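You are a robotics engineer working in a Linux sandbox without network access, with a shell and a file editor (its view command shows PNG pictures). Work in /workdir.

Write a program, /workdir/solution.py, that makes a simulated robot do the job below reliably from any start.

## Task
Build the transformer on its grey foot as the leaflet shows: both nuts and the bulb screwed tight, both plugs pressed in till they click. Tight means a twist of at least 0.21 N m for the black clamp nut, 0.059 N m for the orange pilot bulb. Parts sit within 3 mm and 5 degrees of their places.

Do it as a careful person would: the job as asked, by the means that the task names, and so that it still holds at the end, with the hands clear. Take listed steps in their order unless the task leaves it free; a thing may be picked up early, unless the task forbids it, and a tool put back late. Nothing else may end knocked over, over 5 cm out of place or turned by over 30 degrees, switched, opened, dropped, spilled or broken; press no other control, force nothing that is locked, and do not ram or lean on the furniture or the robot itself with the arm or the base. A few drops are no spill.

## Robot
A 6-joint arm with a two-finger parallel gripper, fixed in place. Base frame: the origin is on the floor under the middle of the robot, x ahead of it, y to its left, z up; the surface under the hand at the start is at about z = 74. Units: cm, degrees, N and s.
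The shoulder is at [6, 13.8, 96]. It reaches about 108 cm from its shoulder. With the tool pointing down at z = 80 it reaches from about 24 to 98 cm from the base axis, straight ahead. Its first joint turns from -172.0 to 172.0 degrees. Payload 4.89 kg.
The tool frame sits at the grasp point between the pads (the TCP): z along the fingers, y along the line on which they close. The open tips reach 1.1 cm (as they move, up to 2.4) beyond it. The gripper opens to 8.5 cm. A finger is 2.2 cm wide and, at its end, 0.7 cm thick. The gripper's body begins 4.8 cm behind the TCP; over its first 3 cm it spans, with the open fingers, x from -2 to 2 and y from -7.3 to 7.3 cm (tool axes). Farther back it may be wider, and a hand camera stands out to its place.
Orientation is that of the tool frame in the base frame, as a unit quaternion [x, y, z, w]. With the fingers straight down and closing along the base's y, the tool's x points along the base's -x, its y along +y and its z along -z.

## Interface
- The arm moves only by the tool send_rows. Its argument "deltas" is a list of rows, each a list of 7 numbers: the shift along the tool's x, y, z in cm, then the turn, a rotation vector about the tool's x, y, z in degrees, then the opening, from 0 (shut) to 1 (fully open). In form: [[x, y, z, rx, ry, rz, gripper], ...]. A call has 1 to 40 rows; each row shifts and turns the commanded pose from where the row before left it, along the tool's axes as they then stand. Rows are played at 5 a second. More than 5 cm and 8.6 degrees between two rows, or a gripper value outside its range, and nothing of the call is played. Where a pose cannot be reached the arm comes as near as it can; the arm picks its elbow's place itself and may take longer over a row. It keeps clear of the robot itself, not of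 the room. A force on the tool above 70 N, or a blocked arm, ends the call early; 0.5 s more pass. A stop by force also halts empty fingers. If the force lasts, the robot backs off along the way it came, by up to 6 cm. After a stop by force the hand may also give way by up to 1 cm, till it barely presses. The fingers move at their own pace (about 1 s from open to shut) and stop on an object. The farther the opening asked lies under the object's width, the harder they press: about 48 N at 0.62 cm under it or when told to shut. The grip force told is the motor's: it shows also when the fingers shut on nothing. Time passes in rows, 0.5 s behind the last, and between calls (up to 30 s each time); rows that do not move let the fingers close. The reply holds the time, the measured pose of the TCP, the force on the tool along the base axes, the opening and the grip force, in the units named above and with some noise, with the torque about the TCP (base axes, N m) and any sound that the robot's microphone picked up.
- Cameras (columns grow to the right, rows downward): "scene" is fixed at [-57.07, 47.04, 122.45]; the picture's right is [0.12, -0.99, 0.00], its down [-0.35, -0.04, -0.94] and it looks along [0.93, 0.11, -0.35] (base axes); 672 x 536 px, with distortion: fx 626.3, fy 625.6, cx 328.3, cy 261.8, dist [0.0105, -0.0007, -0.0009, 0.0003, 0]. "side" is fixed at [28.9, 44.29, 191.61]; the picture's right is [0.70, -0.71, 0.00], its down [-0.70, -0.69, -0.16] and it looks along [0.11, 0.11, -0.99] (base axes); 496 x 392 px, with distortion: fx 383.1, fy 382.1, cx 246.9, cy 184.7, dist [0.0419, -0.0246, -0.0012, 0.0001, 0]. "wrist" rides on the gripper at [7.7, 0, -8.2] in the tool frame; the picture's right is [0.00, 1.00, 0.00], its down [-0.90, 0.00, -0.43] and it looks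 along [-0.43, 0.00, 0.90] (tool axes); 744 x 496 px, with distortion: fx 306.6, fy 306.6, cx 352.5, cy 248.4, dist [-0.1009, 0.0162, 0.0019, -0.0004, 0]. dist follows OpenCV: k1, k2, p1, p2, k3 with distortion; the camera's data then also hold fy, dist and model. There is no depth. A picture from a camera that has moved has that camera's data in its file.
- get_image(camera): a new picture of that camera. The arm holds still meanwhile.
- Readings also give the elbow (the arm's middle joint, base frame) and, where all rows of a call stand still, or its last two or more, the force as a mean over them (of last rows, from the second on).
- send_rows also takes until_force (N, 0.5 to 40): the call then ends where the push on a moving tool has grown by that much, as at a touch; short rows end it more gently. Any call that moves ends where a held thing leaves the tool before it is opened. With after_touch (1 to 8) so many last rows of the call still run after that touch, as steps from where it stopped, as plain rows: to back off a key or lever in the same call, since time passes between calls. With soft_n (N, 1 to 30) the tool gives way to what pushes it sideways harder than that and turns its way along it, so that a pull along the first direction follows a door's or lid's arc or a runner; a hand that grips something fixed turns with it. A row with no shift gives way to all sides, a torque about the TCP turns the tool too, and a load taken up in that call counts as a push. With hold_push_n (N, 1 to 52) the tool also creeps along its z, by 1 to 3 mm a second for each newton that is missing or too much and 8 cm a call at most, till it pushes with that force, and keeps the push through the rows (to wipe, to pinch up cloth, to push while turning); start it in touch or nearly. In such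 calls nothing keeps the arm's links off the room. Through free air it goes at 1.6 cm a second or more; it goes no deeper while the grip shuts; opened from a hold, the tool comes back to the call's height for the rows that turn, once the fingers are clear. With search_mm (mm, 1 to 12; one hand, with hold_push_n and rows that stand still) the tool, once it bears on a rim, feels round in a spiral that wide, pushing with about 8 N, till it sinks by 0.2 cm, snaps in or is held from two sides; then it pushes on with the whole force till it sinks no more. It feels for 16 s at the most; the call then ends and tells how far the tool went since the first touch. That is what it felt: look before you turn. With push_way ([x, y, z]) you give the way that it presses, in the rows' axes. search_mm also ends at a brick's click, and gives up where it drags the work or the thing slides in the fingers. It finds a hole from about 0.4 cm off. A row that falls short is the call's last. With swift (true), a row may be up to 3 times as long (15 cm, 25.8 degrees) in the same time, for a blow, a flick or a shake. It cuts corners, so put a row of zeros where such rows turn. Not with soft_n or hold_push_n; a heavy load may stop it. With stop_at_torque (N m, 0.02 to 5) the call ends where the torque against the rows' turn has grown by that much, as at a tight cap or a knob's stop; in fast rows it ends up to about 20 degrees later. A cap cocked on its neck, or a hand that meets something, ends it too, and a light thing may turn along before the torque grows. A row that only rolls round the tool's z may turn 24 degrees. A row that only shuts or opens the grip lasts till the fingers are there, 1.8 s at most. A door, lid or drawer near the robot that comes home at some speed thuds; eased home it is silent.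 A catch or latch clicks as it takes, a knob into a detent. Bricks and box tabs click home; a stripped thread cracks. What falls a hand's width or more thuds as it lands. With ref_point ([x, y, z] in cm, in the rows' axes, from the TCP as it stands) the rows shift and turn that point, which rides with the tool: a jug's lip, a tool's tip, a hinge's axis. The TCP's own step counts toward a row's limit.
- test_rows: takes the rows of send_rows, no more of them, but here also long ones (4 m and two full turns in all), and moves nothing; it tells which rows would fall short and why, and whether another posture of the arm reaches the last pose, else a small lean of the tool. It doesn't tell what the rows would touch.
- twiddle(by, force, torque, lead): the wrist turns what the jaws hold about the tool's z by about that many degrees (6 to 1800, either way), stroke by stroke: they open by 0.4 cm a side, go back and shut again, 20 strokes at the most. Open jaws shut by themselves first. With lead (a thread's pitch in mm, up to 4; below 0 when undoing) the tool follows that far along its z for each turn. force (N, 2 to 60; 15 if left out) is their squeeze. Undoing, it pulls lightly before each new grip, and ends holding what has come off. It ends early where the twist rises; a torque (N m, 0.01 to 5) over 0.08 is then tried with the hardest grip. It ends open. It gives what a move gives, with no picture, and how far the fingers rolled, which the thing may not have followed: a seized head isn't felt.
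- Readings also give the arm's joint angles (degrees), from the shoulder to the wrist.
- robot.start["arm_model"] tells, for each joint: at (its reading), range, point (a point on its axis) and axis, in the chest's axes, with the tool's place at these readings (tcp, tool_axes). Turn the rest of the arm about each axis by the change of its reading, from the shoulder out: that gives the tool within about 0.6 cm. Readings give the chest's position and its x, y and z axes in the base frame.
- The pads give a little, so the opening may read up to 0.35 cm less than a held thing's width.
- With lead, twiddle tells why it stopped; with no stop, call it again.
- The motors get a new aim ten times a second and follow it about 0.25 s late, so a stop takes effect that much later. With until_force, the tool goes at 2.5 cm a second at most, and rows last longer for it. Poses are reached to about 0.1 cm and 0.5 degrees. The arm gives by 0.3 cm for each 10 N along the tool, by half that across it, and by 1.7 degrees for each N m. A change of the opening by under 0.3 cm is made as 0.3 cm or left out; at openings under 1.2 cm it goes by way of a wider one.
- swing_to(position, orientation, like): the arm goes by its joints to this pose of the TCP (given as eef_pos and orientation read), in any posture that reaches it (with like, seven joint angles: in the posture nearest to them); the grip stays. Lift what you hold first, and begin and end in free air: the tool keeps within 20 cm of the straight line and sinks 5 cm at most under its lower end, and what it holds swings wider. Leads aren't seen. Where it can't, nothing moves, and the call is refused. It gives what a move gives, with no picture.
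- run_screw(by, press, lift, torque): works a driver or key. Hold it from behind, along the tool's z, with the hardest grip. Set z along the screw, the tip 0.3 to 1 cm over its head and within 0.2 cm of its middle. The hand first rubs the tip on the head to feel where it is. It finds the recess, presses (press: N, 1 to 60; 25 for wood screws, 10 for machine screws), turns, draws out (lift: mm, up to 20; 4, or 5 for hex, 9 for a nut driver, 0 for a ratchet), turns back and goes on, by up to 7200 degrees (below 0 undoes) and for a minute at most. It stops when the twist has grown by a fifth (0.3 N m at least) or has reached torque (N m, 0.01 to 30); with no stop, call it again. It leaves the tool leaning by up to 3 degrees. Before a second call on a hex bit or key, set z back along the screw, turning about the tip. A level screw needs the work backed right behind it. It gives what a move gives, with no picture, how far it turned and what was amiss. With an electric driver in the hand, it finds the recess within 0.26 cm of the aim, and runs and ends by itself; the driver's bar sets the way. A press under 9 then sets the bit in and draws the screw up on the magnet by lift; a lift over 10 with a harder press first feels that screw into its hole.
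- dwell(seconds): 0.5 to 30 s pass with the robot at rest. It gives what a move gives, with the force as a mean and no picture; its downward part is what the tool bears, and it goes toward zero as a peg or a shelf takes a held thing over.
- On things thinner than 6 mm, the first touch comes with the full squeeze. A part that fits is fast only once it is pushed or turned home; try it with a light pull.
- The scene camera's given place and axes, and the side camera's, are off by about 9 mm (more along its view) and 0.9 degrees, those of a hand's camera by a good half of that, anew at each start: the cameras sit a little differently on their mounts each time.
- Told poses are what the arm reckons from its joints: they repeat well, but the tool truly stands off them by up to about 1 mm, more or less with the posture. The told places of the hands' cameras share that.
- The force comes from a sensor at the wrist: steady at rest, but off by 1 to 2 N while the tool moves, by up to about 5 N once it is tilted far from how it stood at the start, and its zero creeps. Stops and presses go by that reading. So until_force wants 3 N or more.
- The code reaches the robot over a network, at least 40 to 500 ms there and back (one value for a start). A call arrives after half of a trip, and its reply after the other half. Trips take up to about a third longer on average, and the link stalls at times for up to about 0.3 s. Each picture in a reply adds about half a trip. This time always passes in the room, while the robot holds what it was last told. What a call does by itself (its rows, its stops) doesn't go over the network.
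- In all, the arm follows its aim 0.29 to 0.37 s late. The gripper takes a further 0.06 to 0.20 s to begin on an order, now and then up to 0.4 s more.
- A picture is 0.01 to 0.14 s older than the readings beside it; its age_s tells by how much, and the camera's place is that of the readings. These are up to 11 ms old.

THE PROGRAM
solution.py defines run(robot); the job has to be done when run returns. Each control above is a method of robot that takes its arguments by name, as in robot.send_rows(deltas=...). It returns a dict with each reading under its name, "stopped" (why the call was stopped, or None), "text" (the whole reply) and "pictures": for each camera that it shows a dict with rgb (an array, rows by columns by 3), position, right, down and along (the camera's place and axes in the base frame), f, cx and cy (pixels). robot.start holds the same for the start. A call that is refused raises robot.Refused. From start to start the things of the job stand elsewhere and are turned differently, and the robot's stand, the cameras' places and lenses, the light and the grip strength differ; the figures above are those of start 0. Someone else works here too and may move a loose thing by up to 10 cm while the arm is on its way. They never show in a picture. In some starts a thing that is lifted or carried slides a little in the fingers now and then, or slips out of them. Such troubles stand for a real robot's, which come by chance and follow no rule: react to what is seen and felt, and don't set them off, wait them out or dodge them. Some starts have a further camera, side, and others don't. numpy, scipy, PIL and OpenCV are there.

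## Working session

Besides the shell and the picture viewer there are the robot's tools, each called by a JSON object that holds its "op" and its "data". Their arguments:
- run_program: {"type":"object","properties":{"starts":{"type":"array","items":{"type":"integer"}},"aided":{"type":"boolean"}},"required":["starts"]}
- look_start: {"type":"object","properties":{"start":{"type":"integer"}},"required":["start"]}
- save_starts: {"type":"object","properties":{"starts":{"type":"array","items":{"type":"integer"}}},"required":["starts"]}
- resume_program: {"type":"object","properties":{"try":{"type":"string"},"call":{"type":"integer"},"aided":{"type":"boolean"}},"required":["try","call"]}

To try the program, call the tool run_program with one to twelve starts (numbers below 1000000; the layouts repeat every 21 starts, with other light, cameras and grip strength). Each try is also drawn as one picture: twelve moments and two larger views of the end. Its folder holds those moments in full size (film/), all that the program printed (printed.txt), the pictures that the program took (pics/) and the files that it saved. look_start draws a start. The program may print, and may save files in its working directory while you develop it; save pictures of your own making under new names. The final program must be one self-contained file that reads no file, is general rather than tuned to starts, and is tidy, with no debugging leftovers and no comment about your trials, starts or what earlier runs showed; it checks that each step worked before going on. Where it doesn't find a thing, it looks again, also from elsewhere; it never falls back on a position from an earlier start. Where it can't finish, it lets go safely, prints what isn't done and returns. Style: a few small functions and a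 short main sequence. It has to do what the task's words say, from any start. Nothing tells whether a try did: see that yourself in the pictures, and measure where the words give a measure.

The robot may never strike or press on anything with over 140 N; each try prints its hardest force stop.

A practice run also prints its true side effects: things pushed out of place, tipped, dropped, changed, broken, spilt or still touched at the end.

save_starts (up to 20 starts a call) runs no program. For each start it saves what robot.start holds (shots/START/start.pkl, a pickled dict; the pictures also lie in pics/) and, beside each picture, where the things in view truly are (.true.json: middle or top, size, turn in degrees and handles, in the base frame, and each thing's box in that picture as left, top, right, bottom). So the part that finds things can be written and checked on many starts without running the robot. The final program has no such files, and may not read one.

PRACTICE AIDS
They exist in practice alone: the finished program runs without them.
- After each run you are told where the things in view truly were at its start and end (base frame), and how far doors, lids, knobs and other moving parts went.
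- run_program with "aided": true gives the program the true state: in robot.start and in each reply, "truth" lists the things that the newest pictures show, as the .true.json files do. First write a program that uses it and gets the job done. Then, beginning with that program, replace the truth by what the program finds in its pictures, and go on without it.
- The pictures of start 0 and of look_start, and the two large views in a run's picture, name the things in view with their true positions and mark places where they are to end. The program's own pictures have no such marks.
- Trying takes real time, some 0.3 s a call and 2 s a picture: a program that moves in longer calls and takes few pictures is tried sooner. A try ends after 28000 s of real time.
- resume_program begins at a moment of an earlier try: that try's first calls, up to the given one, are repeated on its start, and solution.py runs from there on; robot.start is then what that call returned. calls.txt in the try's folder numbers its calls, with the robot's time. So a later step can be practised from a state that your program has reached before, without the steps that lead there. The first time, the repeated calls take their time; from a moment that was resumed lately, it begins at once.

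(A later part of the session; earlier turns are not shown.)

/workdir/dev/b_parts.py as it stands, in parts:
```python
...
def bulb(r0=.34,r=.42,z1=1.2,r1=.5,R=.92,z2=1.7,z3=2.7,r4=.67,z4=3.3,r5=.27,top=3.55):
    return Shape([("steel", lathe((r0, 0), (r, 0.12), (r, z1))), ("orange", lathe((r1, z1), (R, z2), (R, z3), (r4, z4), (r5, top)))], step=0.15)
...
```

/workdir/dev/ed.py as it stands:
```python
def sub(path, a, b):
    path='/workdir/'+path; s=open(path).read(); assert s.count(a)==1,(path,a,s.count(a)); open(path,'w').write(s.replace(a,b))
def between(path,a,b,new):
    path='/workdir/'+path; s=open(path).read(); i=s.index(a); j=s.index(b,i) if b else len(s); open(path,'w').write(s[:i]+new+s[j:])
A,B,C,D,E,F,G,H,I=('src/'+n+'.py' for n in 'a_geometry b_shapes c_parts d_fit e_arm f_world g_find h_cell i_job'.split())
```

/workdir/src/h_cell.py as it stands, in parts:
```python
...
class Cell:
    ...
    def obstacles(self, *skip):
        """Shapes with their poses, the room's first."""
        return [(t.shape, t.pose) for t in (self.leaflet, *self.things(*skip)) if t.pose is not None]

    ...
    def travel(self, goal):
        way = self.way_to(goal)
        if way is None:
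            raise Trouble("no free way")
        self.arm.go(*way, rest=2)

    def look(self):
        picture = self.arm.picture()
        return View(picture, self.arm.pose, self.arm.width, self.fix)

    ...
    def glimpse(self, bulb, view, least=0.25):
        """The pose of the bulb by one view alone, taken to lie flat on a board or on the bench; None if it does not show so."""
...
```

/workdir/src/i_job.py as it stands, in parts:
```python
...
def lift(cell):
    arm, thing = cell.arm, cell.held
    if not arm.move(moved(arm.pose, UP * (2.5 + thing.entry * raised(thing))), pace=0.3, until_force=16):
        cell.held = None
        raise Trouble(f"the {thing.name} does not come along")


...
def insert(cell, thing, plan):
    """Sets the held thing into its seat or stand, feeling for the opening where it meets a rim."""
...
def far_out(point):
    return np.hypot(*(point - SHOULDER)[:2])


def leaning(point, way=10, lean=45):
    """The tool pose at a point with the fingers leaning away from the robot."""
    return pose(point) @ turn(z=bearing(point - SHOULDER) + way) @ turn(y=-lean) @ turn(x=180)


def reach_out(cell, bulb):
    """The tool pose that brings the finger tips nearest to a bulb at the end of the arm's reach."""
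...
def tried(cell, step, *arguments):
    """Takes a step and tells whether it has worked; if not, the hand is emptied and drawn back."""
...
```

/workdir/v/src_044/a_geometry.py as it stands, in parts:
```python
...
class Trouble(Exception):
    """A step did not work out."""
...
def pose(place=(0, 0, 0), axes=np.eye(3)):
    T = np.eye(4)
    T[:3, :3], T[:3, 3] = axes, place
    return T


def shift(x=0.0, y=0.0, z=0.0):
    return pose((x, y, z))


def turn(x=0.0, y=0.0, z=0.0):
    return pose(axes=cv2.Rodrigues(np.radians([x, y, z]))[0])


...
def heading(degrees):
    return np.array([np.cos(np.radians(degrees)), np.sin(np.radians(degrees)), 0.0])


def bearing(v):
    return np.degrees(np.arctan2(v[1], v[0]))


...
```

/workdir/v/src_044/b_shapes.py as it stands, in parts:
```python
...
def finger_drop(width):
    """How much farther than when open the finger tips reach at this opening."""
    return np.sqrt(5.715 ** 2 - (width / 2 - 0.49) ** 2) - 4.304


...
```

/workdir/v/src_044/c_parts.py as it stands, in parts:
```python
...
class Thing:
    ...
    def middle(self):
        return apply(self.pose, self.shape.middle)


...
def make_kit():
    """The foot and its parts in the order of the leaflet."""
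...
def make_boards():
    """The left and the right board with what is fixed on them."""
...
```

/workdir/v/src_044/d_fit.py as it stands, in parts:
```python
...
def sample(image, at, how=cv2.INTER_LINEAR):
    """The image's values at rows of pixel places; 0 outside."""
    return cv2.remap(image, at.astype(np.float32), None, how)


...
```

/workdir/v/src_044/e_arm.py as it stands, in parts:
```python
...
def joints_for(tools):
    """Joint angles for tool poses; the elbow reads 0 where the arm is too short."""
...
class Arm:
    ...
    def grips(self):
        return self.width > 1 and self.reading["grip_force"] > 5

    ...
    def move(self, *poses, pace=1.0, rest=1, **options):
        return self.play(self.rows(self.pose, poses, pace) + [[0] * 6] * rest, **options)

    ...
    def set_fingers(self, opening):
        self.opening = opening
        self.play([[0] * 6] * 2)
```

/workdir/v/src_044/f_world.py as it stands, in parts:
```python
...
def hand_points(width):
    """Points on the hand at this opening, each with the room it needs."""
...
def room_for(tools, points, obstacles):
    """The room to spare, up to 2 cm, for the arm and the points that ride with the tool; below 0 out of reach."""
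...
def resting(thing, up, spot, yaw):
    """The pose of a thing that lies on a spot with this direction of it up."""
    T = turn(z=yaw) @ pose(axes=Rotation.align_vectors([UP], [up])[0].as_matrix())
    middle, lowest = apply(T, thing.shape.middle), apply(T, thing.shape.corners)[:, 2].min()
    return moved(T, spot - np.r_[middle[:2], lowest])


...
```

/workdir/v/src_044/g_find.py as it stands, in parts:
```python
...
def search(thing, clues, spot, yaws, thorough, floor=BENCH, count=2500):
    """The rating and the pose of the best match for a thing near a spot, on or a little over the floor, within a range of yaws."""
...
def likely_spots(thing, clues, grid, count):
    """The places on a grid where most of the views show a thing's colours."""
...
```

```bash
cd /workdir && for s in 348758 521357 514784 448151 681818 774281 618104 730160; do echo == $s; grep -v "^   ledge" runs/046_start$s/log.txt | cut -c1-200 | awk '/far bulb/{f=1} f{print; n++} /p=3[0-9]\.|p=4[0-9]\./{if(f&&n>2)exit}' | grep -v " pic " | sed 's/ F=.* w=/ w=/' ; done
```

```text
== 348758
far bulb 0.68 (array([75.69, 78.47, 74.94]), np.float64(104.94588907602065))
  #7 20s 23  p=73.05 74.22 87.86 w=6.03/0  
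   glimpse 1.14
   reach 106.8 [77.4  79.41 74.89] 0 45 [ 0.05 -1.   -1.   -1.   -1.  ]
  #9 25s 5 until_force=8 p=75.58 76.39 79.03 w=6.03/0 q3=32.2/32.2  
   glimpse 1.19
   reach 107.2 [78.17 79.23 74.89] 0 45 [-0.5 -1.  -1.  -1.  -1. ]
  #11 28s 3 until_force=8 p=77.64 78.37 76.65 w=6.03/0 q3=6.2/6.3  
  #12 30s 2  p=77.66 78.37 76.63 w=1.35/0 q3=6.1/6.4  
  #13 36s 26  p=75.48 74.97 87.88 w=6.0/0  
   glimpse 1.11
   reach 108.5 [79.54 79.81 74.89] 0.8 50 [-0.5 -1.  -1.  -1.  -1. ]
  #15 42s 5 until_force=8 p=76.93 75.91 78.77 w=6.0/0 q3=32.1/32.1  
   glimpse 1.03
   reach 108.5 [79.54 79.79 74.89] 0.8 50 [-0.5 -1.  -1.  -1.  -1. ]
  #17 46s 3 until_force=8 p=78.36 78.19 76.82 w=6.0/0 q3=9.9/10.3  {'the forearm leant on something, up to 12 N': ''}
  #18 48s 2  p=78.33 78.21 76.52 w=1.53/0 q3=9.7/9.4  {'the forearm leant on something, up to 12 N': ''}
  #19 49s 5  p=76.79 75.59 87.97 w=6.0/0 q3=32.1/32.2  
   glimpse 1.12
   reach 108.7 [79.94 79.72 74.89] 1.2 50 [ 0.05 -1.   -1.   -1.   -1.  ]
  #21 55s 4 until_force=8 p=77.02 75.64 78.78 w=6.0/0 q3=33.0/33.0  
   glimpse 0.99
   reach 108.7 [79.93 79.74 74.89] 1.2 50 [ 0.03 -1.   -1.   -1.   -1.  ]
  #23 58s 3 until_force=8 p=78.48 77.89 76.52 w=6.0/0 q3=11.2/10.7  
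  #24 60s 2  p=78.48 77.88 76.51 w=1.47/0 q3=11.2/10.8  
  #25 64s 15  p=35.25 59.96 97.86 w=8.49/0  
== 521357
far bulb 0.66 (array([74.16, 77.68, 74.8 ]), np.float64(103.3414461581603))
  #7 18s 23  p=71.43 73.52 88.00 w=6.04/0  
   glimpse 1.05
   reach 106.1 [77.8  78.08 74.89] 0 45 [ 0.05 -1.   -1.    0.05 -1.  ]
  #9 24s 5 until_force=8 p=76.09 75.20 79.18 w=6.04/0  
   glimpse 1.09
   reach 107.8 [79.   79.36 74.89] 0 50 [-0.5 -1.  -1.  -1.  -1. ]
  #11 28s 4 until_force=8 p=78.43 78.39 76.77 w=6.04/0 q3=6.1/5.9  {'the forearm leant on something, up to 15 N': ''}
  #12 30s 2  p=78.44 78.38 76.86 w=1.48/0 q3=6.1/6.5  {'the forearm leant on something, up to 14 N': ''}
  #13 32s 5  p=76.33 75.22 87.68 w=6.04/0  {'the forearm leant on something, up to 10 N': ''}
   glimpse 1.03
   reach 109.4 [80.86 79.82 74.89] 1.6 50 [-0.5 -1.  -1.  -1.  -1. ]
  #15 37s 4 until_force=8 p=77.74 75.47 78.78 w=6.04/0 q3=31.0/31.0  
   glimpse 0.95
   reach 109.4 [80.88 79.74 74.89] 1.6 50 [-0.5 -1.  -1.  -1.  -1. ]
  #17 40s 3 until_force=8 p=79.10 77.61 76.65 w=6.04/0 q3=8.2/8.3  
  #18 42s 2  p=79.10 77.61 76.65 w=1.51/0 q3=8.2/8.3  
  #19 44s 5  p=78.26 75.63 87.91 w=6.0/0 q3=26.4/26.3  
   glimpse 1.0
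! Trouble: the bulb is out of reach.
  #21 45s 2  p=78.26 75.63 87.90 w=6.0/0 q3=26.4/26.4  
  #22 47s 5  p=76.26 72.71 91.46 w=6.0/0  
  #23 48s 3 until_force=25 p=76.28 72.71 92.43 w=6.0/0  
  #24 49s 2 until_force=10 p=76.28 72.71 92.43 w=6.0/0  
  #25 52s 12  p=34.74 60.28 97.85 w=8.47/0  
== 514784
far bulb 0.5 (array([77.04, 80.15, 74.54]), np.float64(107.10557519157288))
  #7 20s 24  p=74.47 75.85 87.70 w=6.05/0  
   glimpse 1.04
   reach 106.8 [77.15 79.6  74.89] 0 45 [ 0.05 -1.   -1.   -1.   -1.  ]
  #9 25s 4 until_force=8 p=75.38 76.78 79.18 w=6.05/0 q3=31.9/32.0  
   glimpse 1.11
   reach 107.3 [77.94 79.55 74.89] 0.4 45 [-0.07 -1.   -1.   -1.   -1.  ]
  #11 28s 3 until_force=8 p=77.20 78.47 76.60 w=6.05/0 q3=10.3/10.0  
  #12 30s 2  p=77.20 78.48 76.64 w=1.5/0 q3=10.6/10.2  
  #13 32s 5  p=75.28 75.30 87.93 w=6.05/0  
   glimpse 0.92
! Trouble: the bulb is out of reach.
  #15 34s 2  p=75.28 75.31 87.92 w=6.05/0  
  #16 35s 5  p=73.43 72.32 91.46 w=6.05/0  
  #17 37s 3 until_force=25 p=73.45 72.36 92.48 w=6.05/0  
  #18 38s 2 until_force=10 p=73.45 72.36 92.46 w=6.05/0  
  #19 41s 11  p=35.68 61.24 97.91 w=8.53/0  
== 448151
far bulb 0.54 (array([74.58, 77.85, 74.8 ]), np.float64(103.74673784518677))
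  #7 19s 24  p=71.88 73.62 87.91 w=6.04/0  
   glimpse 1.18
   reach 106.3 [77.45 78.76 74.89] 0 45 [ 0.05 -1.   -1.   -0.36 -1.  ]
  #9 24s 5 until_force=8 p=75.60 75.76 79.08 w=6.04/0 q3=34.5/34.4  
   glimpse 1.24
   reach 107.9 [78.48 79.93 74.89] 0 50 [-0.5 -1.  -1.  -1.  -1. ]
  #11 28s 4 until_force=8 p=77.89 78.93 76.69 w=6.04/0 q3=4.6/4.6  {'the forearm leant on something, up to 17 N': ''}
  #12 30s 2  p=77.91 78.91 76.67 w=3.48/42 q3=4.9/5.2  {'the forearm leant on something, up to 16 N': ''}
  #13 32s 3 until_force=16 p=77.89 78.91 79.07 w=3.48/41 q3=11.6/11.2  {'the forearm leant on something, up to 7 N': ''}
  #14 36s 15  p=35.23 59.85 98.00 w=3.48/42  
== 681818
far bulb 0.62 (array([75.12, 77.75, 74.8 ]), np.float64(104.0369699295855))
  #7 20s 24  p=72.42 73.66 87.88 w=6.04/0  
   glimpse 1.12
   reach 107.0 [77.32 79.83 74.89] 0 45 [-0.5 -1.  -1.  -1.  -1. ]
  #9 25s 5 until_force=8 p=75.55 76.86 79.19 w=6.04/0 q3=30.6/30.5  
   glimpse 1.09
   reach 107.6 [78.2  79.77 74.89] 0.4 45 [-0.5 -1.  -1.  -1.  -1. ]
  #11 29s 3 until_force=8 p=77.49 78.67 76.67 w=6.04/0 q3=2.5/2.1  
  #12 31s 2  p=77.49 78.67 76.68 w=1.56/0 q3=2.5/2.0  
  #13 33s 10  p=75.62 75.57 87.93 w=6.01/0  
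   glimpse 1.03
   reach 109.1 [79.18 80.86 74.89] 1.2 50 [-0.5 -1.  -1.  -1.  -1. ]
  #15 39s 4 until_force=8 p=76.38 76.75 78.86 w=6.01/0 q3=31.2/31.1  
   glimpse 1.03
   reach 109.1 [79.2  80.83 74.89] 1.2 50 [-0.5 -1.  -1.  -1.  -1. ]
  #17 42s 3 until_force=8 p=77.79 78.95 76.63 w=6.01/0 q3=5.7/5.6  {'the forearm leant on something, up to 9 N': ''}
  #18 44s 2  p=77.80 78.94 76.53 w=1.48/0 q3=5.7/5.1  {'the forearm leant on something, up to 7 N': ''}
! Trouble: no free way.
  #19 45s 2  p=77.80 78.94 76.53 w=1.48/0 q3=5.7/5.1  
  #20 47s 5  p=75.77 75.72 79.77 w=1.48/0  
  #21 48s 3 until_force=25 p=75.75 75.71 80.77 w=1.48/0  
  #22 50s 2 until_force=10 p=75.75 75.71 80.77 w=1.48/0  
  #23 53s 13  p=35.73 59.70 98.04 w=8.5/0  
== 774281
far bulb 0.55 (array([75.37, 78.38, 74.6 ]), np.float64(104.66868410441194))
  #7 19s 24  p=72.93 74.03 87.82 w=6.05/0  
   glimpse 1.05
   reach 107.0 [77.37 79.68 74.89] 0 45 [-0.5 -1.  -1.  -1.  -1. ]
  #9 25s 5 until_force=8 p=75.62 76.70 79.09 w=6.05/0 q3=31.0/30.9  
   glimpse 1.07
   reach 107.4 [78.18 79.59 74.89] 0.4 45 [-0.5 -1.  -1.  -1.  -1. ]
  #11 28s 3 until_force=8 p=77.40 78.41 76.62 w=6.05/0 q3=8.5/8.3  
  #12 30s 2  p=77.41 78.39 76.63 w=1.47/0 q3=8.9/9.1  
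  #13 31s 5  p=75.54 75.35 87.87 w=6.05/0  
   glimpse 0.93
   reach 108.8 [79.45 80.32 74.89] 1.2 50 [-0.37 -1.   -1.   -1.   -1.  ]
  #15 37s 4 until_force=8 p=76.56 76.12 78.83 w=6.05/0 q3=32.7/32.7  
   glimpse 1.0
   reach 108.7 [79.36 80.24 74.89] 1.2 50 [ 0.05 -1.   -1.   -1.   -1.  ]
  #17 40s 3 until_force=8 p=78.01 78.40 76.78 w=6.05/0 q3=10.9/11.2  {'the forearm leant on something, up to 9 N': ''}
  #18 42s 2  p=78.03 78.37 76.53 w=1.51/0 q3=10.6/10.7  {'the forearm leant on something, up to 21 N': ''}
  #19 43s 5  p=76.71 76.10 87.99 w=6.01/0 q3=30.6/30.5  
   glimpse 1.05
   reach 109.1 [79.85 80.29 74.89] 1.2 50 [-0.5 -1.  -1.  -1.  -1. ]
  #21 48s 4 until_force=8 p=76.99 76.16 78.83 w=6.01/0 q3=31.2/31.1  
   glimpse 0.97
   reach 109.0 [79.75 80.22 74.89] 1.2 50 [-0.5 -1.  -1.  -1.  -1. ]
  #23 51s 3 until_force=8 p=78.30 78.30 76.51 w=6.01/0 q3=8.0/8.0  
  #24 53s 2  p=78.30 78.30 76.52 w=1.47/0 q3=8.0/8.0  
  #25 57s 15  p=35.61 60.62 97.89 w=8.53/0  
== 618104
far bulb 0.57 (array([74.12, 77.46, 74.76]), np.float64(103.15455835428045))
  #7 19s 24  p=71.45 73.20 87.91 w=6.03/0  
   glimpse 1.12
   reach 105.7 [77.6  77.81 74.89] 0 45 [ 0.05 -1.   -1.    0.05 -1.  ]
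  #9 24s 5 until_force=8 p=75.71 74.93 79.08 w=6.03/0  
   glimpse 1.15
   reach 108.0 [78.81 79.74 74.89] 0.4 50 [-0.14 -1.   -1.   -1.   -1.  ]
  #11 28s 4 until_force=8 p=77.88 78.49 76.73 w=6.03/0 q3=11.1/11.2  {'the forearm leant on something, up to 15 N': ''}
  #12 30s 2  p=77.87 78.51 76.76 w=3.43/44 q3=11.1/11.3  {'the forearm leant on something, up to 9 N': ''}
  #13 32s 3 until_force=16 p=77.85 78.51 79.08 w=3.43/44 q3=15.0/15.0  {'the forearm leant on something, up to 6 N': ''}
  #14 35s 15  p=35.03 59.92 98.02 w=3.43/44  
== 730160
far bulb 0.58 (array([75.33, 77.38, 74.56]), np.float64(103.89417474923248))
  #7 21s 24  p=72.74 73.08 87.89 w=6.04/0  
   glimpse 1.02
   reach 107.6 [77.82 80.14 74.89] 0 50 [-0.26 -1.   -1.   -1.   -1.  ]
  #9 27s 5 until_force=8 p=75.80 76.71 78.73 w=6.04/0 q3=33.0/33.0  
   glimpse 1.17
   reach 108.0 [78.67 79.84 74.89] 0.4 50 [-0.06 -1.   -1.   -1.   -1.  ]
  #11 30s 3 until_force=8 p=77.89 78.56 76.76 w=6.04/0 q3=10.1/10.6  {'the forearm leant on something, up to 15 N': ''}
  #12 32s 2  p=77.92 78.55 76.81 w=1.49/0 q3=10.2/10.7  {'the forearm leant on something, up to 14 N': ''}
  #13 34s 5  p=76.01 75.64 87.71 w=6.04/0 q3=34.6/34.5  {'the forearm leant on something, up to 10 N': ''}
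   glimpse 1.08
! Trouble: the bulb is out of reach.
  #15 36s 2  p=76.01 75.64 87.70 w=6.04/0 q3=34.6/34.5  
  #16 38s 5  p=74.15 72.71 91.25 w=6.04/0  
  #17 40s 3 until_force=25 p=74.15 72.68 92.31 w=6.04/0  
  #18 41s 2 until_force=10 p=74.15 72.68 92.28 w=6.04/0  
  #19 44s 12  p=35.55 59.87 98.06 w=8.51/0  
```

```bash
cd /workdir/dev && cat > t.py <<'E'
from ed import *
between(I,'def reach_out(','def tried(','''def reach_out(cell, bulb):
    """The tool pose that brings the finger tips well around a bulb at the end of the arm's reach, leaning no more than that takes."""
    tip, outward = shift(1.1, 0, -1.1 - 0.94 * finger_drop(1.8)), heading(bearing(bulb.middle - SHOULDER))
    for beyond in np.arange(0.4, -1.3, -0.15):
        tools = np.array([leaning(bulb.middle - 0.75 * UP + beyond * outward, way, lean) @ tip
                          for lean in (45, 48, 51, 54) for way in (10, 0, -10, 20, -20)])
        free = np.all([room_for(tools @ shift(z=-back), hand_points(width), cell.obstacles(bulb)) >= -0.5
                       for back, width in ((0, 1.8), (0, 6), (APPROACH, 6))], axis=0)
        if free.any():
            print("   reach", far_out(bulb.middle).round(1), bulb.middle, beyond.round(2), divmod(int(free.argmax()), 5))  # dbg
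            return tools[free.argmax()]
    raise Trouble("the bulb is out of reach")


def snatch(cell, bulb, views):
    """Takes up the bulb at once if it lies at the end of the arm's reach, as it may roll on. It turns to fit the fingers."""
    arm, clues = cell.arm, cell.clues(views, bulb)[0]
    bearings = bearing(cell.leaflet.pose[:3, 3] - SHOULDER) + np.arange(-60, 60, 0.4)
    rim = np.array([[r * heading(b) + (*SHOULDER[:2], BENCH) for b in bearings] for r in np.arange(96, 110, 0.7)])
    rating, bulb.pose = max((search(bulb, clues, spot, (0, 360), False) for spot in likely_spots(bulb, clues, rim, 3)),
                            key=lambda found: found[0], default=(0, None))
    print("far bulb", round(rating, 2), bulb.pose is not None and (bulb.middle, far_out(bulb.middle)))  # dbg
    if rating < 0.2 or far_out(bulb.middle) < 97:
        return
    arm.opening = 6
    cell.travel(leaning(np.r_[bulb.middle[:2], BENCH + 9]) @ shift(z=-7))
    for back, options in ((3, {}), (0, {"until_force": 8})):
        bulb.pose = cell.glimpse(bulb, cell.look(), 0.5)
        if bulb.pose is None or far_out(bulb.middle) < 100:
            return
        tool = reach_out(cell, bulb)
        arm.move(tool @ shift(z=-back), **options)
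    arm.set_fingers(1.8 - bulb.squeeze)
    if not arm.grips():
        raise Trouble("the fingers missed the bulb")
    axis = np.cross(tool[:3, 1], np.cross(bulb.pose[:3, 2], tool[:3, 1])) if arm.width < 2.6 else tool[:3, 1] * (tool[:3, 1] @ bulb.pose[:3, 2])
    cell.held = bulb
    cell.gripped = cell.in_hand = inv(tool) @ resting(bulb, X, bulb.middle - bulb.shape.half[0] * UP, bearing(-axis))
    lift(cell)


''')
E
python t.py; cd ..; python - <<'E'
import random
R=random.SystemRandom()
print([s-(s%21)+11 for s in R.sample(range(1000,10**6-30),8)])
E
for s in 448151 618104; do grep -v "^   ledge" runs/046_start$s/log.txt | grep -v " pic " | sed 's/ F=.* w=/ w=/' | cut -c1-170 | sed -n '24,60p'; done; for s in 544747 120993 3943 887604; do grep -A3 "far bulb" runs/046_start$s/log.txt | cut -c1-120; done
```

```text
[218264, 311189, 338279, 331433, 899504, 599456, 711596, 574319]
  #34 68s 8  p=75.47 65.73 99.46 w=3.44/42 q3=22.2/22.2  
  #36 70s 8  p=82.28 39.58 100.15 w=3.44/42 q3=23.5/23.5  
  #38 73s 9  p=53.58 39.82 100.15 w=3.44/42  
  #40 106s 5 until_force=25 p=53.59 39.80 103.27 w=3.44/42  
  #41 107s 2 until_force=10 p=53.59 39.80 103.26 w=3.44/41  
  #42 110s 15  p=51.05 30.80 79.01 w=3.44/42  
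  #43 113s 10 until_force=5 p=51.07 30.79 76.69 w=3.44/42 stopped in row 9: touch 
  #44 114s 2  p=51.07 30.80 76.68 w=3.8/0  
  #45 119s dwell seconds=4 p=51.08 30.79 76.68 w=3.8/0  
  #46 120s 2  p=51.08 30.79 76.68 w=4.28/0  
  #47 122s 5  p=54.32 28.89 79.89 w=4.28/0  
found foot [35.8 57.6 81.4]; core [ 6.9 45.3 78.8]; blue coil [-9.9 39.4 77.1]; red coil [63.8 64.6 77.6]; yoke [26.4 37.1 74.9]; saddle [16.2 54.1 75.2]; bar [ 2.7 69.6 
== park 47 t=329
  #48 125s 13  p=51.11 32.07 84.50 w=4.28/0  
  #50 128s 10  p=52.52 34.43 83.67 w=4.28/0  
locate bulb 1.0 [ 0.03  0.11 -0.2 ]
   glimpse 0.9
  #52 132s dwell seconds=3 p=52.53 34.43 83.68 w=4.28/0  
   glimpse 0.91
watch (4.6, array([50.1 , 31.43, 74.89])) [-0.02 -0.01  0.  ]
  #54 136s 2  p=52.53 34.43 83.68 w=3.4/0  
  #55 139s 9  p=51.79 37.31 79.00 w=3.4/0  
take bulb shift [0.05 2.21] [0.72 0.61] lean 60.0 grasp [0.   1.68 3.61] [1. 0. 0.] [ 0.   -0.5  -0.87] 3.4 board
  #57 140s 3  p=51.28 35.73 77.98 w=3.4/0  
  #58 143s 3 until_force=8 p=50.54 33.12 76.49 w=3.4/0  
  #59 144s 2  p=50.53 33.12 76.49 w=1.77/20  
  #60 146s 3 until_force=16 p=50.57 33.15 79.02 w=1.77/20  
  #61 152s 22  p=76.00 52.83 81.32 w=1.77/20  
   held [-0.   -0.01  0.  ] [ 0.03 -0.05 -0.02] 0.66
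      base [-0.05  0.02 -0.01] [ 0.11  0.06 -0.18] 0.68
  #63 153s 3  p=76.26 52.42 80.73 w=1.77/20  
  #64 157s 21 until_force=4 p=76.17 52.41 79.42 w=1.77/20 stopped in row 16: touch 
   felt [ 0.01  0.   -0.01]
  #65 158s 1  p=76.18 52.41 80.21 w=1.77/20  
  #66 159s 3  p=75.84 52.74 80.22 w=1.77/20  
   slid? 0.61 0.73
   held [0. 0. 0.] [-0.    0.01  0.  ] 0.61
  #34 67s 8  p=75.19 65.52 99.40 w=3.41/44 q3=24.0/24.0  
  #36 70s 8  p=82.73 39.50 100.20 w=3.41/44 q3=20.7/20.6  
  #38 73s 9  p=53.75 39.23 100.15 w=3.41/44  
  #40 104s 5 until_force=25 p=53.71 39.21 103.23 w=3.41/44  
  #41 105s 2 until_force=10 p=53.71 39.21 103.22 w=3.41/44  
  #42 110s 18  p=48.89 34.43 79.07 w=3.41/44  
  #43 112s 10 until_force=5 p=48.86 34.40 76.69 w=3.41/44 stopped in row 9: touch 
  #44 113s 2  p=48.86 34.40 76.70 w=3.69/0  
  #45 118s dwell seconds=4 p=48.86 34.41 76.69 w=3.69/0  
  #46 119s 2  p=48.86 34.41 76.69 w=4.16/0  
  #47 121s 5  p=52.16 32.42 79.93 w=4.16/0  
found foot [35.9 57.6 81.5]; core [ 7.  45.2 78.9]; blue coil [-9.9 39.4 77.2]; red coil [63.6 64.2 77.6]; yoke [26.5 37.1 75. ]; saddle [16.2 54.1 75.3]; bar [ 2.7 69.6 
== park 47 t=321
  #48 124s 13  p=48.59 36.08 84.52 w=4.16/0  
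  #50 127s 10  p=51.20 37.04 83.62 w=4.16/0  
locate bulb 0.92 [-0.12 -0.16 -0.17]
   glimpse 0.9
  #52 132s dwell seconds=3 p=51.20 37.05 83.62 w=4.16/0  
   glimpse 0.89
watch (4.6, array([47.46, 35.15, 74.89])) [ 0.  0. -0.]
  #54 135s 2  p=51.20 37.05 83.62 w=3.35/0  
  #55 139s 15  p=48.52 41.21 79.20 w=3.35/0  
take bulb shift [0.07 0.89] [0.7  0.58] lean 59.0 grasp [0.   1.68 3.61] [1. 0. 0.] [ 0.   -0.5  -0.87] 3.4 board
  #57 140s 3  p=48.20 39.60 78.10 w=3.35/0  
  #58 143s 3 until_force=8 p=47.76 37.04 76.51 w=3.35/0  
  #59 144s 2  p=47.77 37.04 76.52 w=1.77/21  
  #60 146s 3 until_force=16 p=47.77 37.04 79.01 w=1.77/21  
  #61 151s 21  p=76.00 53.08 81.56 w=1.77/21  
   slid? 0.62 0.81
   held [-0.05  0.    0.15] [ 0.03 -1.04 -0.02] 0.81
      base [-0.03 -0.03 -0.01] [ 0.05  0.04 -0.31] 0.78
  #63 153s 3  p=75.45 53.43 81.00 w=1.77/21  
  #64 157s 20 until_force=4 p=75.46 53.30 79.69 w=1.77/21 stopped in row 15: touch 
   felt [ 0.02  0.   -0.03]
  #65 158s 1  p=75.46 53.32 80.46 w=1.77/21  
  #66 159s 3  p=75.81 53.01 80.50 w=1.77/21  
   held [0.   0.   0.01] [ 0.03 -0.03 -0.02] 0.77
far bulb 0.09 (array([81.12, 66.23, 75.82]), np.float64(100.15087597514064))
  #7 15s 8  p=40.65 56.09 98.10 F=0.2 0.9 -0.2 M=0.03 0.06 0.01 w=8.51/0  
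  #8 pic 6 
  #9 18s 10  p=47.04 61.82 97.19 F=-0.6 0.1 0.3 M=-0.02 -0.11 0.06 w=8.51/0  
far bulb 0.8 (array([69.21, 69.85, 74.77]), np.float64(94.20850247798454))
  #7 17s 9  p=46.99 55.63 98.07 F=-0.1 0.2 0.3 M=0.10 0.06 0.00 w=8.53/0  
  #8 pic 6 
  #9 20s 10  p=53.54 60.86 97.15 F=0.0 -1.2 0.6 M=0.12 0.05 -0.04 w=8.53/0 q3=24.3/24.6  
far bulb 0.6 (array([93.29, 50.39, 75.21]), np.float64(100.79539215980444))
  #7 19s 25  p=89.60 47.04 87.96 F=1.1 0.7 -1.2 M=0.03 -0.04 0.05 w=6.03/0  
  #8 pic 6 
   glimpse 0.05
far bulb 0.56 (array([93.45, 38.77, 76.14]), np.float64(95.6573612524982))
  #7 17s 11  p=68.01 8.75 97.95 F=0.5 0.8 0.3 M=-0.01 0.00 0.00 w=8.53/0  
  #8 pic 6 
  #9 21s 10  p=77.15 8.93 96.76 F=0.6 0.3 -0.4 M=-0.05 0.13 0.05 w=8.53/0  
```

```bash
cd /workdir/dev && cat > t.py <<'E'
from ed import *
between(I,'    axis = np.cross(tool[:3, 1], np.cross(bulb.pose','    lift(cell)\n\n\ndef tried','''    cell.held = bulb
    cell.gripped = cell.in_hand = inv(tool) @ bulb.pose
''')
sub(I,', as it may roll on. It turns to fit the fingers."""',', as it may roll on."""')
E
python t.py; cd ..; cat > dev/t.py <<'E'
import sys,time; sys.path.insert(0,'/workdir/src')
from i_job import *
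class C:
    def obstacles(s,*a): return [(ROOM,pose((38,83.1,74))),(make_boards()[1].shape,pose((68.6,58.3,74))@turn(z=12))]
c=C(); bulb=make_kit()[1][-1]; obs=c.obstacles(); c.obstacles=lambda *a:obs
for p in ((76.3,77.45),(77.4,79.4),(78.2,79.4),(78.5,79.8),(79,79.8),(80,80)):
    bulb.pose=resting(bulb,X,np.r_[p,74],167); t=time.time()
    try: T=reach_out(c,bulb); print(T[:3,3],joints_for(T[None]).round(),time.time()-t)
    except Trouble as e: print(e,time.time()-t)
E
OMP_NUM_THREADS=1 python dev/t.py
```

```text
   reach 104.6 [76.3        77.45       74.88761068] 0.4 (0, 0)
[76.07388704 76.96110651 76.6213216 ] [[ 37.  84.  27. 154.  75. 165.]] 0.020354509353637695
   reach 106.8 [77.4        79.4        74.88761068] 0.4 (0, 0)
[77.17616082 78.9100613  76.6213216 ] [[ 37.  95.   3. 141.  76. 165.]] 0.007586956024169922
   reach 107.3 [78.2        79.4        74.88761068] 0.4 (2, 0)
[77.83750934 78.69611595 76.51070521] [[ 37.  94.  10. 153.  74. 166.]] 0.0053920745849609375
   reach 107.8 [78.5        79.8        74.88761068] 0.4 (3, 0)
[78.07239757 78.99229698 76.44555992] [[ 37.  97.   5. 154.  73. 167.]] 0.004827976226806641
   reach 108.2 [79.         79.8        74.88761068] 0.1 (3, 0)
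[78.3671451  78.77241149 76.44555992] [[ 36.  98.   3. 153.  73. 167.]] 0.011504888534545898
   reach 109.0 [80.         80.         74.88761068] -0.8 (3, 0)
[78.75033248 78.31523861 76.44555992] [[ 36.  97.   6. 154.  73. 167.]] 0.033432722091674805
```

{"op": "run_program", "data": {"starts": [218264,311189,338279,331433,899504,599456,711596,574319]}}

```text
start 218264: the program ran to its end; ended at 561 s after 210 calls; force stops 0; side effects: none; picture: runs/047_start218264/film.png
truly, at the start (base frame, cm): transformer foot middle [35.8, 57.5, 81.3], turned -68.0 degrees; iron core middle [6.9, 45.2, 78.8], turned -3.0 degrees; blue coil middle [-9.8, 39.3, 77.1], turned 38.0 degrees; red coil middle [63.5, 63.8, 77.5], turned 116.0 degrees; iron yoke middle [26.4, 37.1, 75.0], turned 158.0 degrees; rubber saddle middle [16.2, 54.1, 75.2], turned 37.0 degrees; clamp bar middle [2.7, 69.6, 76.2], turned -1.0 degrees; black clamp nut middle [81.7, 48.3, 75.7], turned -16.0 degrees; black clamp nut middle [73.5, 60.7, 75.7], turned -151.0 degrees; yellow link plug middle [78.1, 46.5, 75.8], turned 21.0 degrees; white bulb holder middle [69.9, 50.9, 75.8], turned -151.0 degrees; orange pilot bulb middle [74.1, 78.2, 74.9], turned 77.0 degrees
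truly, at the end (base frame, cm): transformer foot middle [35.8, 57.5, 81.3], turned -68.0 degrees; iron core middle [6.9, 45.2, 78.8], turned -3.0 degrees; blue coil middle [-9.8, 39.3, 77.1], turned 38.0 degrees; red coil middle [63.5, 63.8, 77.5], turned 116.0 degrees; iron yoke middle [26.4, 37.1, 75.0], turned 158.0 degrees; rubber saddle middle [16.2, 54.1, 75.2], turned 37.0 degrees; clamp bar middle [2.7, 69.6, 76.2], turned -1.0 degrees; black clamp nut middle [81.7, 48.3, 75.7], turned -16.0 degrees; black clamp nut middle [73.5, 60.7, 75.7], turned -151.0 degrees; yellow link plug middle [78.1, 46.5, 75.8], turned 21.0 degrees; white bulb holder middle [69.9, 50.9, 75.8], turned -151.0 degrees; orange pilot bulb middle [103.0, 74.6, 74.9], turned -102.0 degrees; transformer leaflet middle [38.0, 83.1, 87.3], turned 0.0 degrees; left transformer parts board middle [2.5, 57.6, 74.8], turned -1.0 degrees; right transformer parts board middle [68.6, 58.3, 75.2], turned 12.0 degrees
! Trouble: there is no way to take the bulb.
! Trouble: the bulb is not to be found.
! Trouble: the bulb is not to be found.

start 311189: the program ran to its end; ended at 202 s after 78 calls; force stops 0; side effects: none; picture: runs/047_start311189/film.png
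truly, at the start (base frame, cm): transformer foot middle [35.8, 57.5, 81.3], turned -68.0 degrees; iron core middle [6.9, 45.2, 78.8], turned -3.0 degrees; blue coil middle [-9.8, 39.3, 77.1], turned 38.0 degrees; red coil middle [63.5, 63.8, 77.5], turned 116.0 degrees; iron yoke middle [26.4, 37.1, 75.0], turned 158.0 degrees; rubber saddle middle [16.2, 54.1, 75.2], turned 37.0 degrees; clamp bar middle [2.7, 69.6, 76.2], turned -1.0 degrees; black clamp nut middle [81.7, 48.3, 75.7], turned -16.0 degrees; black clamp nut middle [73.5, 60.7, 75.7], turned -151.0 degrees; yellow link plug middle [78.1, 46.5, 75.8], turned 21.0 degrees; white bulb holder middle [69.9, 50.9, 75.8], turned -151.0 degrees; orange pilot bulb middle [74.2, 78.2, 74.9], turned 77.0 degrees; left transformer parts board middle [2.5, 57.6, 74.8], turned -1.0 degrees; blue t-shirt middle [-36.5, 35.7, 78.4], its own corners (two of the hem, then the upper outer ends) [[-37.7, 42.7, 74.1], [-37.3, 21.6, 74.9], [-42.7, 30.4, 74.1], [-41.6, 34.2, 74.1]], the middle of its top edge [-43.8, 28.7, 74.1], 14% lying open
truly, at the end (base frame, cm): transformer foot middle [35.8, 57.5, 81.3], turned -68.0 degrees; iron core middle [6.9, 45.2, 78.8], turned -3.0 degrees; blue coil middle [-9.8, 39.3, 77.1], turned 38.0 degrees; red coil middle [63.7, 64.9, 77.5], turned 108.0 degrees; iron yoke middle [26.4, 37.1, 75.0], turned 158.0 degrees; rubber saddle middle [16.2, 54.1, 75.2], turned 37.0 degrees; clamp bar middle [2.7, 69.6, 76.2], turned -1.0 degrees; black clamp nut middle [81.6, 48.3, 75.7], turned -16.0 degrees; black clamp nut middle [73.4, 60.6, 75.7], turned -151.0 degrees; yellow link plug middle [78.0, 46.5, 75.8], turned 21.0 degrees; white bulb holder middle [69.8, 50.9, 75.8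], turned -151.0 degrees; orange pilot bulb middle [77.0, 53.9, 76.7], turned -62.0 degrees; right transformer parts board middle [68.5, 58.3, 75.2], turned 11.0 degrees

start 338279: the program ran to its end; ended at 195 s after 75 calls; force stops 0; side effects: none; picture: runs/047_start338279/film.png
truly, at the start (base frame, cm): transformer foot middle [35.8, 57.5, 81.3], turned -68.0 degrees; iron core middle [6.9, 45.2, 78.8], turned -3.0 degrees; blue coil middle [-9.8, 39.3, 77.1], turned 38.0 degrees; red coil middle [63.5, 63.8, 77.5], turned 116.0 degrees; iron yoke middle [26.4, 37.1, 75.0], turned 158.0 degrees; rubber saddle middle [16.2, 54.1, 75.2], turned 37.0 degrees; clamp bar middle [2.7, 69.6, 76.2], turned -1.0 degrees; black clamp nut middle [81.7, 48.3, 75.7], turned -16.0 degrees; black clamp nut middle [73.5, 60.7, 75.7], turned -151.0 degrees; yellow link plug middle [78.1, 46.5, 75.8], turned 21.0 degrees; white bulb holder middle [69.9, 50.9, 75.8], turned -151.0 degrees; orange pilot bulb middle [74.2, 78.2, 74.9], turned 77.0 degrees; left transformer parts board middle [2.5, 57.6, 74.8], turned -1.0 degrees; blue t-shirt middle [-36.5, 35.7, 78.4], its own corners (two of the hem, then the upper outer ends) [[-37.7, 42.7, 74.1], [-37.3, 21.6, 74.9], [-42.7, 30.4, 74.1], [-41.6, 34.2, 74.1]], the middle of its top edge [-43.8, 28.7, 74.1], 14% lying open
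truly, at the end (base frame, cm): transformer foot middle [35.8, 57.5, 81.3], turned -68.0 degrees; iron core middle [6.9, 45.2, 78.8], turned -3.0 degrees; blue coil middle [-9.8, 39.3, 77.1], turned 38.0 degrees; red coil middle [63.9, 65.2, 77.5], turned 107.0 degrees; iron yoke middle [26.4, 37.1, 75.0], turned 158.0 degrees; rubber saddle middle [16.2, 54.1, 75.2], turned 37.0 degrees; clamp bar middle [2.7, 69.6, 76.2], turned -1.0 degrees; black clamp nut middle [81.7, 48.3, 75.7], turned -16.0 degrees; black clamp nut middle [73.5, 60.7, 75.7], turned -151.0 degrees; yellow link plug middle [78.1, 46.5, 75.8], turned 21.0 degrees; white bulb holder middle [69.9, 50.9, 75.8], turned -151.0 degrees; orange pilot bulb middle [77.1, 53.9, 76.7], turned -69.0 degrees; right transformer parts board middle [68.6, 58.4, 75.2], turned 12.0 degrees

start 331433: the program ran to its end; ended at 243 s after 99 calls; force stops 0; side effects: none; picture: runs/047_start331433/film.png
truly, at the start (base frame, cm): transformer foot middle [35.8, 57.5, 81.3], turned -68.0 degrees; iron core middle [6.9, 45.2, 78.8], turned -3.0 degrees; blue coil middle [-9.8, 39.3, 77.1], turned 38.0 degrees; red coil middle [63.5, 63.8, 77.5], turned 116.0 degrees; iron yoke middle [26.4, 37.1, 75.0], turned 158.0 degrees; rubber saddle middle [16.2, 54.1, 75.2], turned 37.0 degrees; clamp bar middle [2.7, 69.6, 76.2], turned -1.0 degrees; black clamp nut middle [81.7, 48.3, 75.7], turned -16.0 degrees; black clamp nut middle [73.5, 60.7, 75.7], turned -151.0 degrees; yellow link plug middle [78.1, 46.5, 75.8], turned 21.0 degrees; white bulb holder middle [69.9, 50.9, 75.8], turned -151.0 degrees; orange pilot bulb middle [74.2, 78.2, 74.9], turned 77.0 degrees; left transformer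 parts board middle [2.5, 57.6, 74.8], turned -1.0 degrees; transformer leaflet middle [38.0, 83.1, 87.3], turned 0.0 degrees
truly, at the end (base frame, cm): transformer foot middle [35.8, 57.5, 81.3], turned -68.0 degrees; iron core middle [6.9, 45.2, 78.8], turned -3.0 degrees; blue coil middle [-9.8, 39.3, 77.1], turned 38.0 degrees; red coil middle [63.7, 64.8, 77.5], turned 107.0 degrees; iron yoke middle [26.4, 37.1, 75.0], turned 158.0 degrees; rubber saddle middle [16.2, 54.1, 75.2], turned 37.0 degrees; clamp bar middle [2.7, 69.6, 76.2], turned -1.0 degrees; black clamp nut middle [81.7, 48.3, 75.7], turned -16.0 degrees; black clamp nut middle [73.5, 60.7, 75.7], turned -151.0 degrees; yellow link plug middle [78.1, 46.5, 75.8], turned 21.0 degrees; white bulb holder middle [69.9, 50.9, 75.8], turned -151.0 degrees; orange pilot bulb middle [77.1, 53.9, 76.7], turned 117.0 degrees; right transformer parts board middle [68.6, 58.3, 75.2], turned 12.0 degrees
! Trouble: the arm stopped on its way: stopped in row 6: the held thing left the tool; the commanded pose is now the measured one.

start 899504: the program ran to its end; ended at 381 s after 153 calls; force stops 0; side effects: none; picture: runs/047_start899504/film.png
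truly, at the start (base frame, cm): transformer foot middle [35.8, 57.5, 81.3], turned -68.0 degrees; iron core middle [6.9, 45.2, 78.8], turned -3.0 degrees; blue coil middle [-9.8, 39.3, 77.1], turned 38.0 degrees; red coil middle [63.5, 63.8, 77.5], turned 116.0 degrees; iron yoke middle [26.4, 37.1, 75.0], turned 158.0 degrees; rubber saddle middle [16.2, 54.1, 75.2], turned 37.0 degrees; clamp bar middle [2.7, 69.6, 76.2], turned -1.0 degrees; black clamp nut middle [81.7, 48.3, 75.7], turned -16.0 degrees; black clamp nut middle [73.5, 60.7, 75.7], turned -151.0 degrees; yellow link plug middle [78.1, 46.5, 75.8], turned 21.0 degrees; white bulb holder middle [69.9, 50.9, 75.8], turned -151.0 degrees; orange pilot bulb middle [74.2, 78.2, 74.9], turned 77.0 degrees; right transformer parts board middle [68.6, 58.3, 75.2], turned 12.0 degrees
truly, at the end (base frame, cm): transformer foot middle [35.8, 57.5, 81.3], turned -68.0 degrees; iron core middle [6.9, 45.2, 78.8], turned -3.0 degrees; blue coil middle [-9.8, 39.3, 77.1], turned 38.0 degrees; red coil middle [64.0, 64.9, 77.5], turned 112.0 degrees; iron yoke middle [26.4, 37.1, 75.0], turned 158.0 degrees; rubber saddle middle [16.2, 54.1, 75.2], turned 37.0 degrees; clamp bar middle [2.7, 69.6, 76.2], turned -1.0 degrees; black clamp nut middle [81.7, 48.3, 75.7], turned -16.0 degrees; black clamp nut middle [73.5, 60.7, 75.7], turned -151.0 degrees; yellow link plug middle [78.1, 46.5, 75.8], turned 21.0 degrees; white bulb holder middle [69.9, 50.9, 75.8], turned -151.0 degrees; orange pilot bulb middle [77.1, 53.9, 76.7], turned -62.0 degrees; right transformer parts board middle [68.6, 58.3, 75.2], turned 12.0 degrees
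! Trouble: the arm stopped on its way: stopped in row 16: the held thing left the tool; the commanded pose is now the measured one.
! Trouble: the fingers missed the bulb.

start 599456: the program ran to its end; ended at 187 s after 75 calls; force stops 0; side effects: none; picture: runs/047_start599456/film.png
truly, at the start (base frame, cm): transformer foot middle [35.8, 57.5, 81.3], turned -68.0 degrees; iron core middle [6.9, 45.2, 78.8], turned -3.0 degrees; blue coil middle [-9.8, 39.3, 77.1], turned 38.0 degrees; red coil middle [63.5, 63.8, 77.5], turned 116.0 degrees; iron yoke middle [26.4, 37.1, 75.0], turned 158.0 degrees; rubber saddle middle [16.2, 54.1, 75.2], turned 37.0 degrees; clamp bar middle [2.7, 69.6, 76.2], turned -1.0 degrees; black clamp nut middle [81.7, 48.3, 75.7], turned -16.0 degrees; black clamp nut middle [73.5, 60.7, 75.7], turned -151.0 degrees; yellow link plug middle [78.1, 46.5, 75.8], turned 21.0 degrees; white bulb holder middle [69.9, 50.9, 75.8], turned -151.0 degrees; orange pilot bulb middle [74.2, 78.2, 74.9], turned 77.0 degrees
truly, at the end (base frame, cm): transformer foot middle [35.8, 57.5, 81.3], turned -68.0 degrees; iron core middle [6.9, 45.2, 78.8], turned -3.0 degrees; blue coil middle [-9.8, 39.3, 77.1], turned 38.0 degrees; red coil middle [63.9, 64.7, 77.5], turned 111.0 degrees; iron yoke middle [26.4, 37.1, 75.0], turned 158.0 degrees; rubber saddle middle [16.2, 54.1, 75.2], turned 37.0 degrees; clamp bar middle [2.7, 69.6, 76.2], turned -1.0 degrees; black clamp nut middle [81.7, 48.3, 75.7], turned -16.0 degrees; black clamp nut middle [73.5, 60.7, 75.7], turned -151.0 degrees; yellow link plug middle [78.1, 46.5, 75.8], turned 21.0 degrees; white bulb holder middle [69.9, 50.9, 75.8], turned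 -151.0 degrees; orange pilot bulb middle [77.1, 53.9, 76.7], turned -56.0 degrees; right transformer parts board middle [68.6, 58.4, 75.2], turned 12.0 degrees

start 711596: the program ran to its end; ended at 283 s after 119 calls; force stops 0; side effects: none; picture: runs/047_start711596/film.png
truly, at the start (base frame, cm): transformer foot middle [35.8, 57.5, 81.3], turned -68.0 degrees; iron core middle [6.9, 45.2, 78.8], turned -3.0 degrees; blue coil middle [-9.8, 39.3, 77.1], turned 38.0 degrees; red coil middle [63.5, 63.8, 77.5], turned 116.0 degrees; iron yoke middle [26.4, 37.1, 75.0], turned 158.0 degrees; rubber saddle middle [16.2, 54.1, 75.2], turned 37.0 degrees; clamp bar middle [2.7, 69.6, 76.2], turned -1.0 degrees; black clamp nut middle [81.7, 48.3, 75.7], turned -16.0 degrees; black clamp nut middle [73.5, 60.7, 75.7], turned -151.0 degrees; yellow link plug middle [78.1, 46.5, 75.8], turned 21.0 degrees; white bulb holder middle [69.9, 50.9, 75.8], turned -151.0 degrees; orange pilot bulb middle [74.2, 78.2, 74.9], turned 77.0 degrees; left transformer parts board middle [2.5, 57.6, 74.8], turned -1.0 degrees
truly, at the end (base frame, cm): transformer foot middle [35.8, 57.5, 81.3], turned -68.0 degrees; iron core middle [6.9, 45.2, 78.8], turned -3.0 degrees; blue coil middle [-9.8, 39.3, 77.1], turned 38.0 degrees; red coil middle [63.6, 63.9, 77.5], turned 115.0 degrees; iron yoke middle [26.4, 37.1, 75.0], turned 158.0 degrees; rubber saddle middle [16.2, 54.1, 75.2], turned 37.0 degrees; clamp bar middle [2.7, 69.6, 76.2], turned -1.0 degrees; black clamp nut middle [81.7, 48.3, 75.7], turned -16.0 degrees; black clamp nut middle [73.5, 60.7, 75.7], turned -151.0 degrees; yellow link plug middle [78.1, 46.5, 75.8], turned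 21.0 degrees; white bulb holder middle [69.9, 50.9, 75.8], turned -151.0 degrees; orange pilot bulb middle [77.1, 53.9, 76.7], turned 142.0 degrees; right transformer parts board middle [68.6, 58.3, 75.2], turned 12.0 degrees
! Trouble: the arm stopped on its way: stopped in row 11: the held thing left the tool; the commanded pose is now the measured one.

start 574319: the program ran to its end; ended at 171 s after 75 calls; force stops 0; side effects: none; picture: runs/047_start574319/film.png
truly, at the start (base frame, cm): transformer foot middle [35.8, 57.5, 81.3], turned -68.0 degrees; iron core middle [6.9, 45.2, 78.8], turned -3.0 degrees; blue coil middle [-9.8, 39.3, 77.1], turned 38.0 degrees; red coil middle [63.5, 63.8, 77.5], turned 116.0 degrees; iron yoke middle [26.4, 37.1, 75.0], turned 158.0 degrees; rubber saddle middle [16.2, 54.1, 75.2], turned 37.0 degrees; clamp bar middle [2.7, 69.6, 76.2], turned -1.0 degrees; black clamp nut middle [81.7, 48.3, 75.7], turned -16.0 degrees; black clamp nut middle [73.5, 60.7, 75.7], turned -151.0 degrees; yellow link plug middle [78.1, 46.5, 75.8], turned 21.0 degrees; white bulb holder middle [69.9, 50.9, 75.8], turned -151.0 degrees; orange pilot bulb middle [74.2, 78.2, 74.9], turned 77.0 degrees
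truly, at the end (base frame, cm): transformer foot middle [35.8, 57.5, 81.3], turned -68.0 degrees; iron core middle [6.9, 45.2, 78.8], turned -3.0 degrees; blue coil middle [-9.8, 39.3, 77.1], turned 38.0 degrees; red coil middle [63.5, 63.8, 77.5], turned 116.0 degrees; iron yoke middle [26.4, 37.1, 75.0], turned 158.0 degrees; rubber saddle middle [16.2, 54.1, 75.2], turned 37.0 degrees; clamp bar middle [2.7, 69.6, 76.2], turned -1.0 degrees; black clamp nut middle [81.7, 48.3, 75.7], turned -16.0 degrees; black clamp nut middle [73.5, 60.6, 75.7], turned -151.0 degrees; yellow link plug middle [78.1, 46.4, 75.8], turned 21.0 degrees; white bulb holder middle [69.9, 50.8, 75.8], turned -151.0 degrees; orange pilot bulb middle [77.1, 53.8, 76.7], turned -62.0 degrees; right transformer parts board middle [68.6, 58.3, 75.2], turned 12.0 degrees
```

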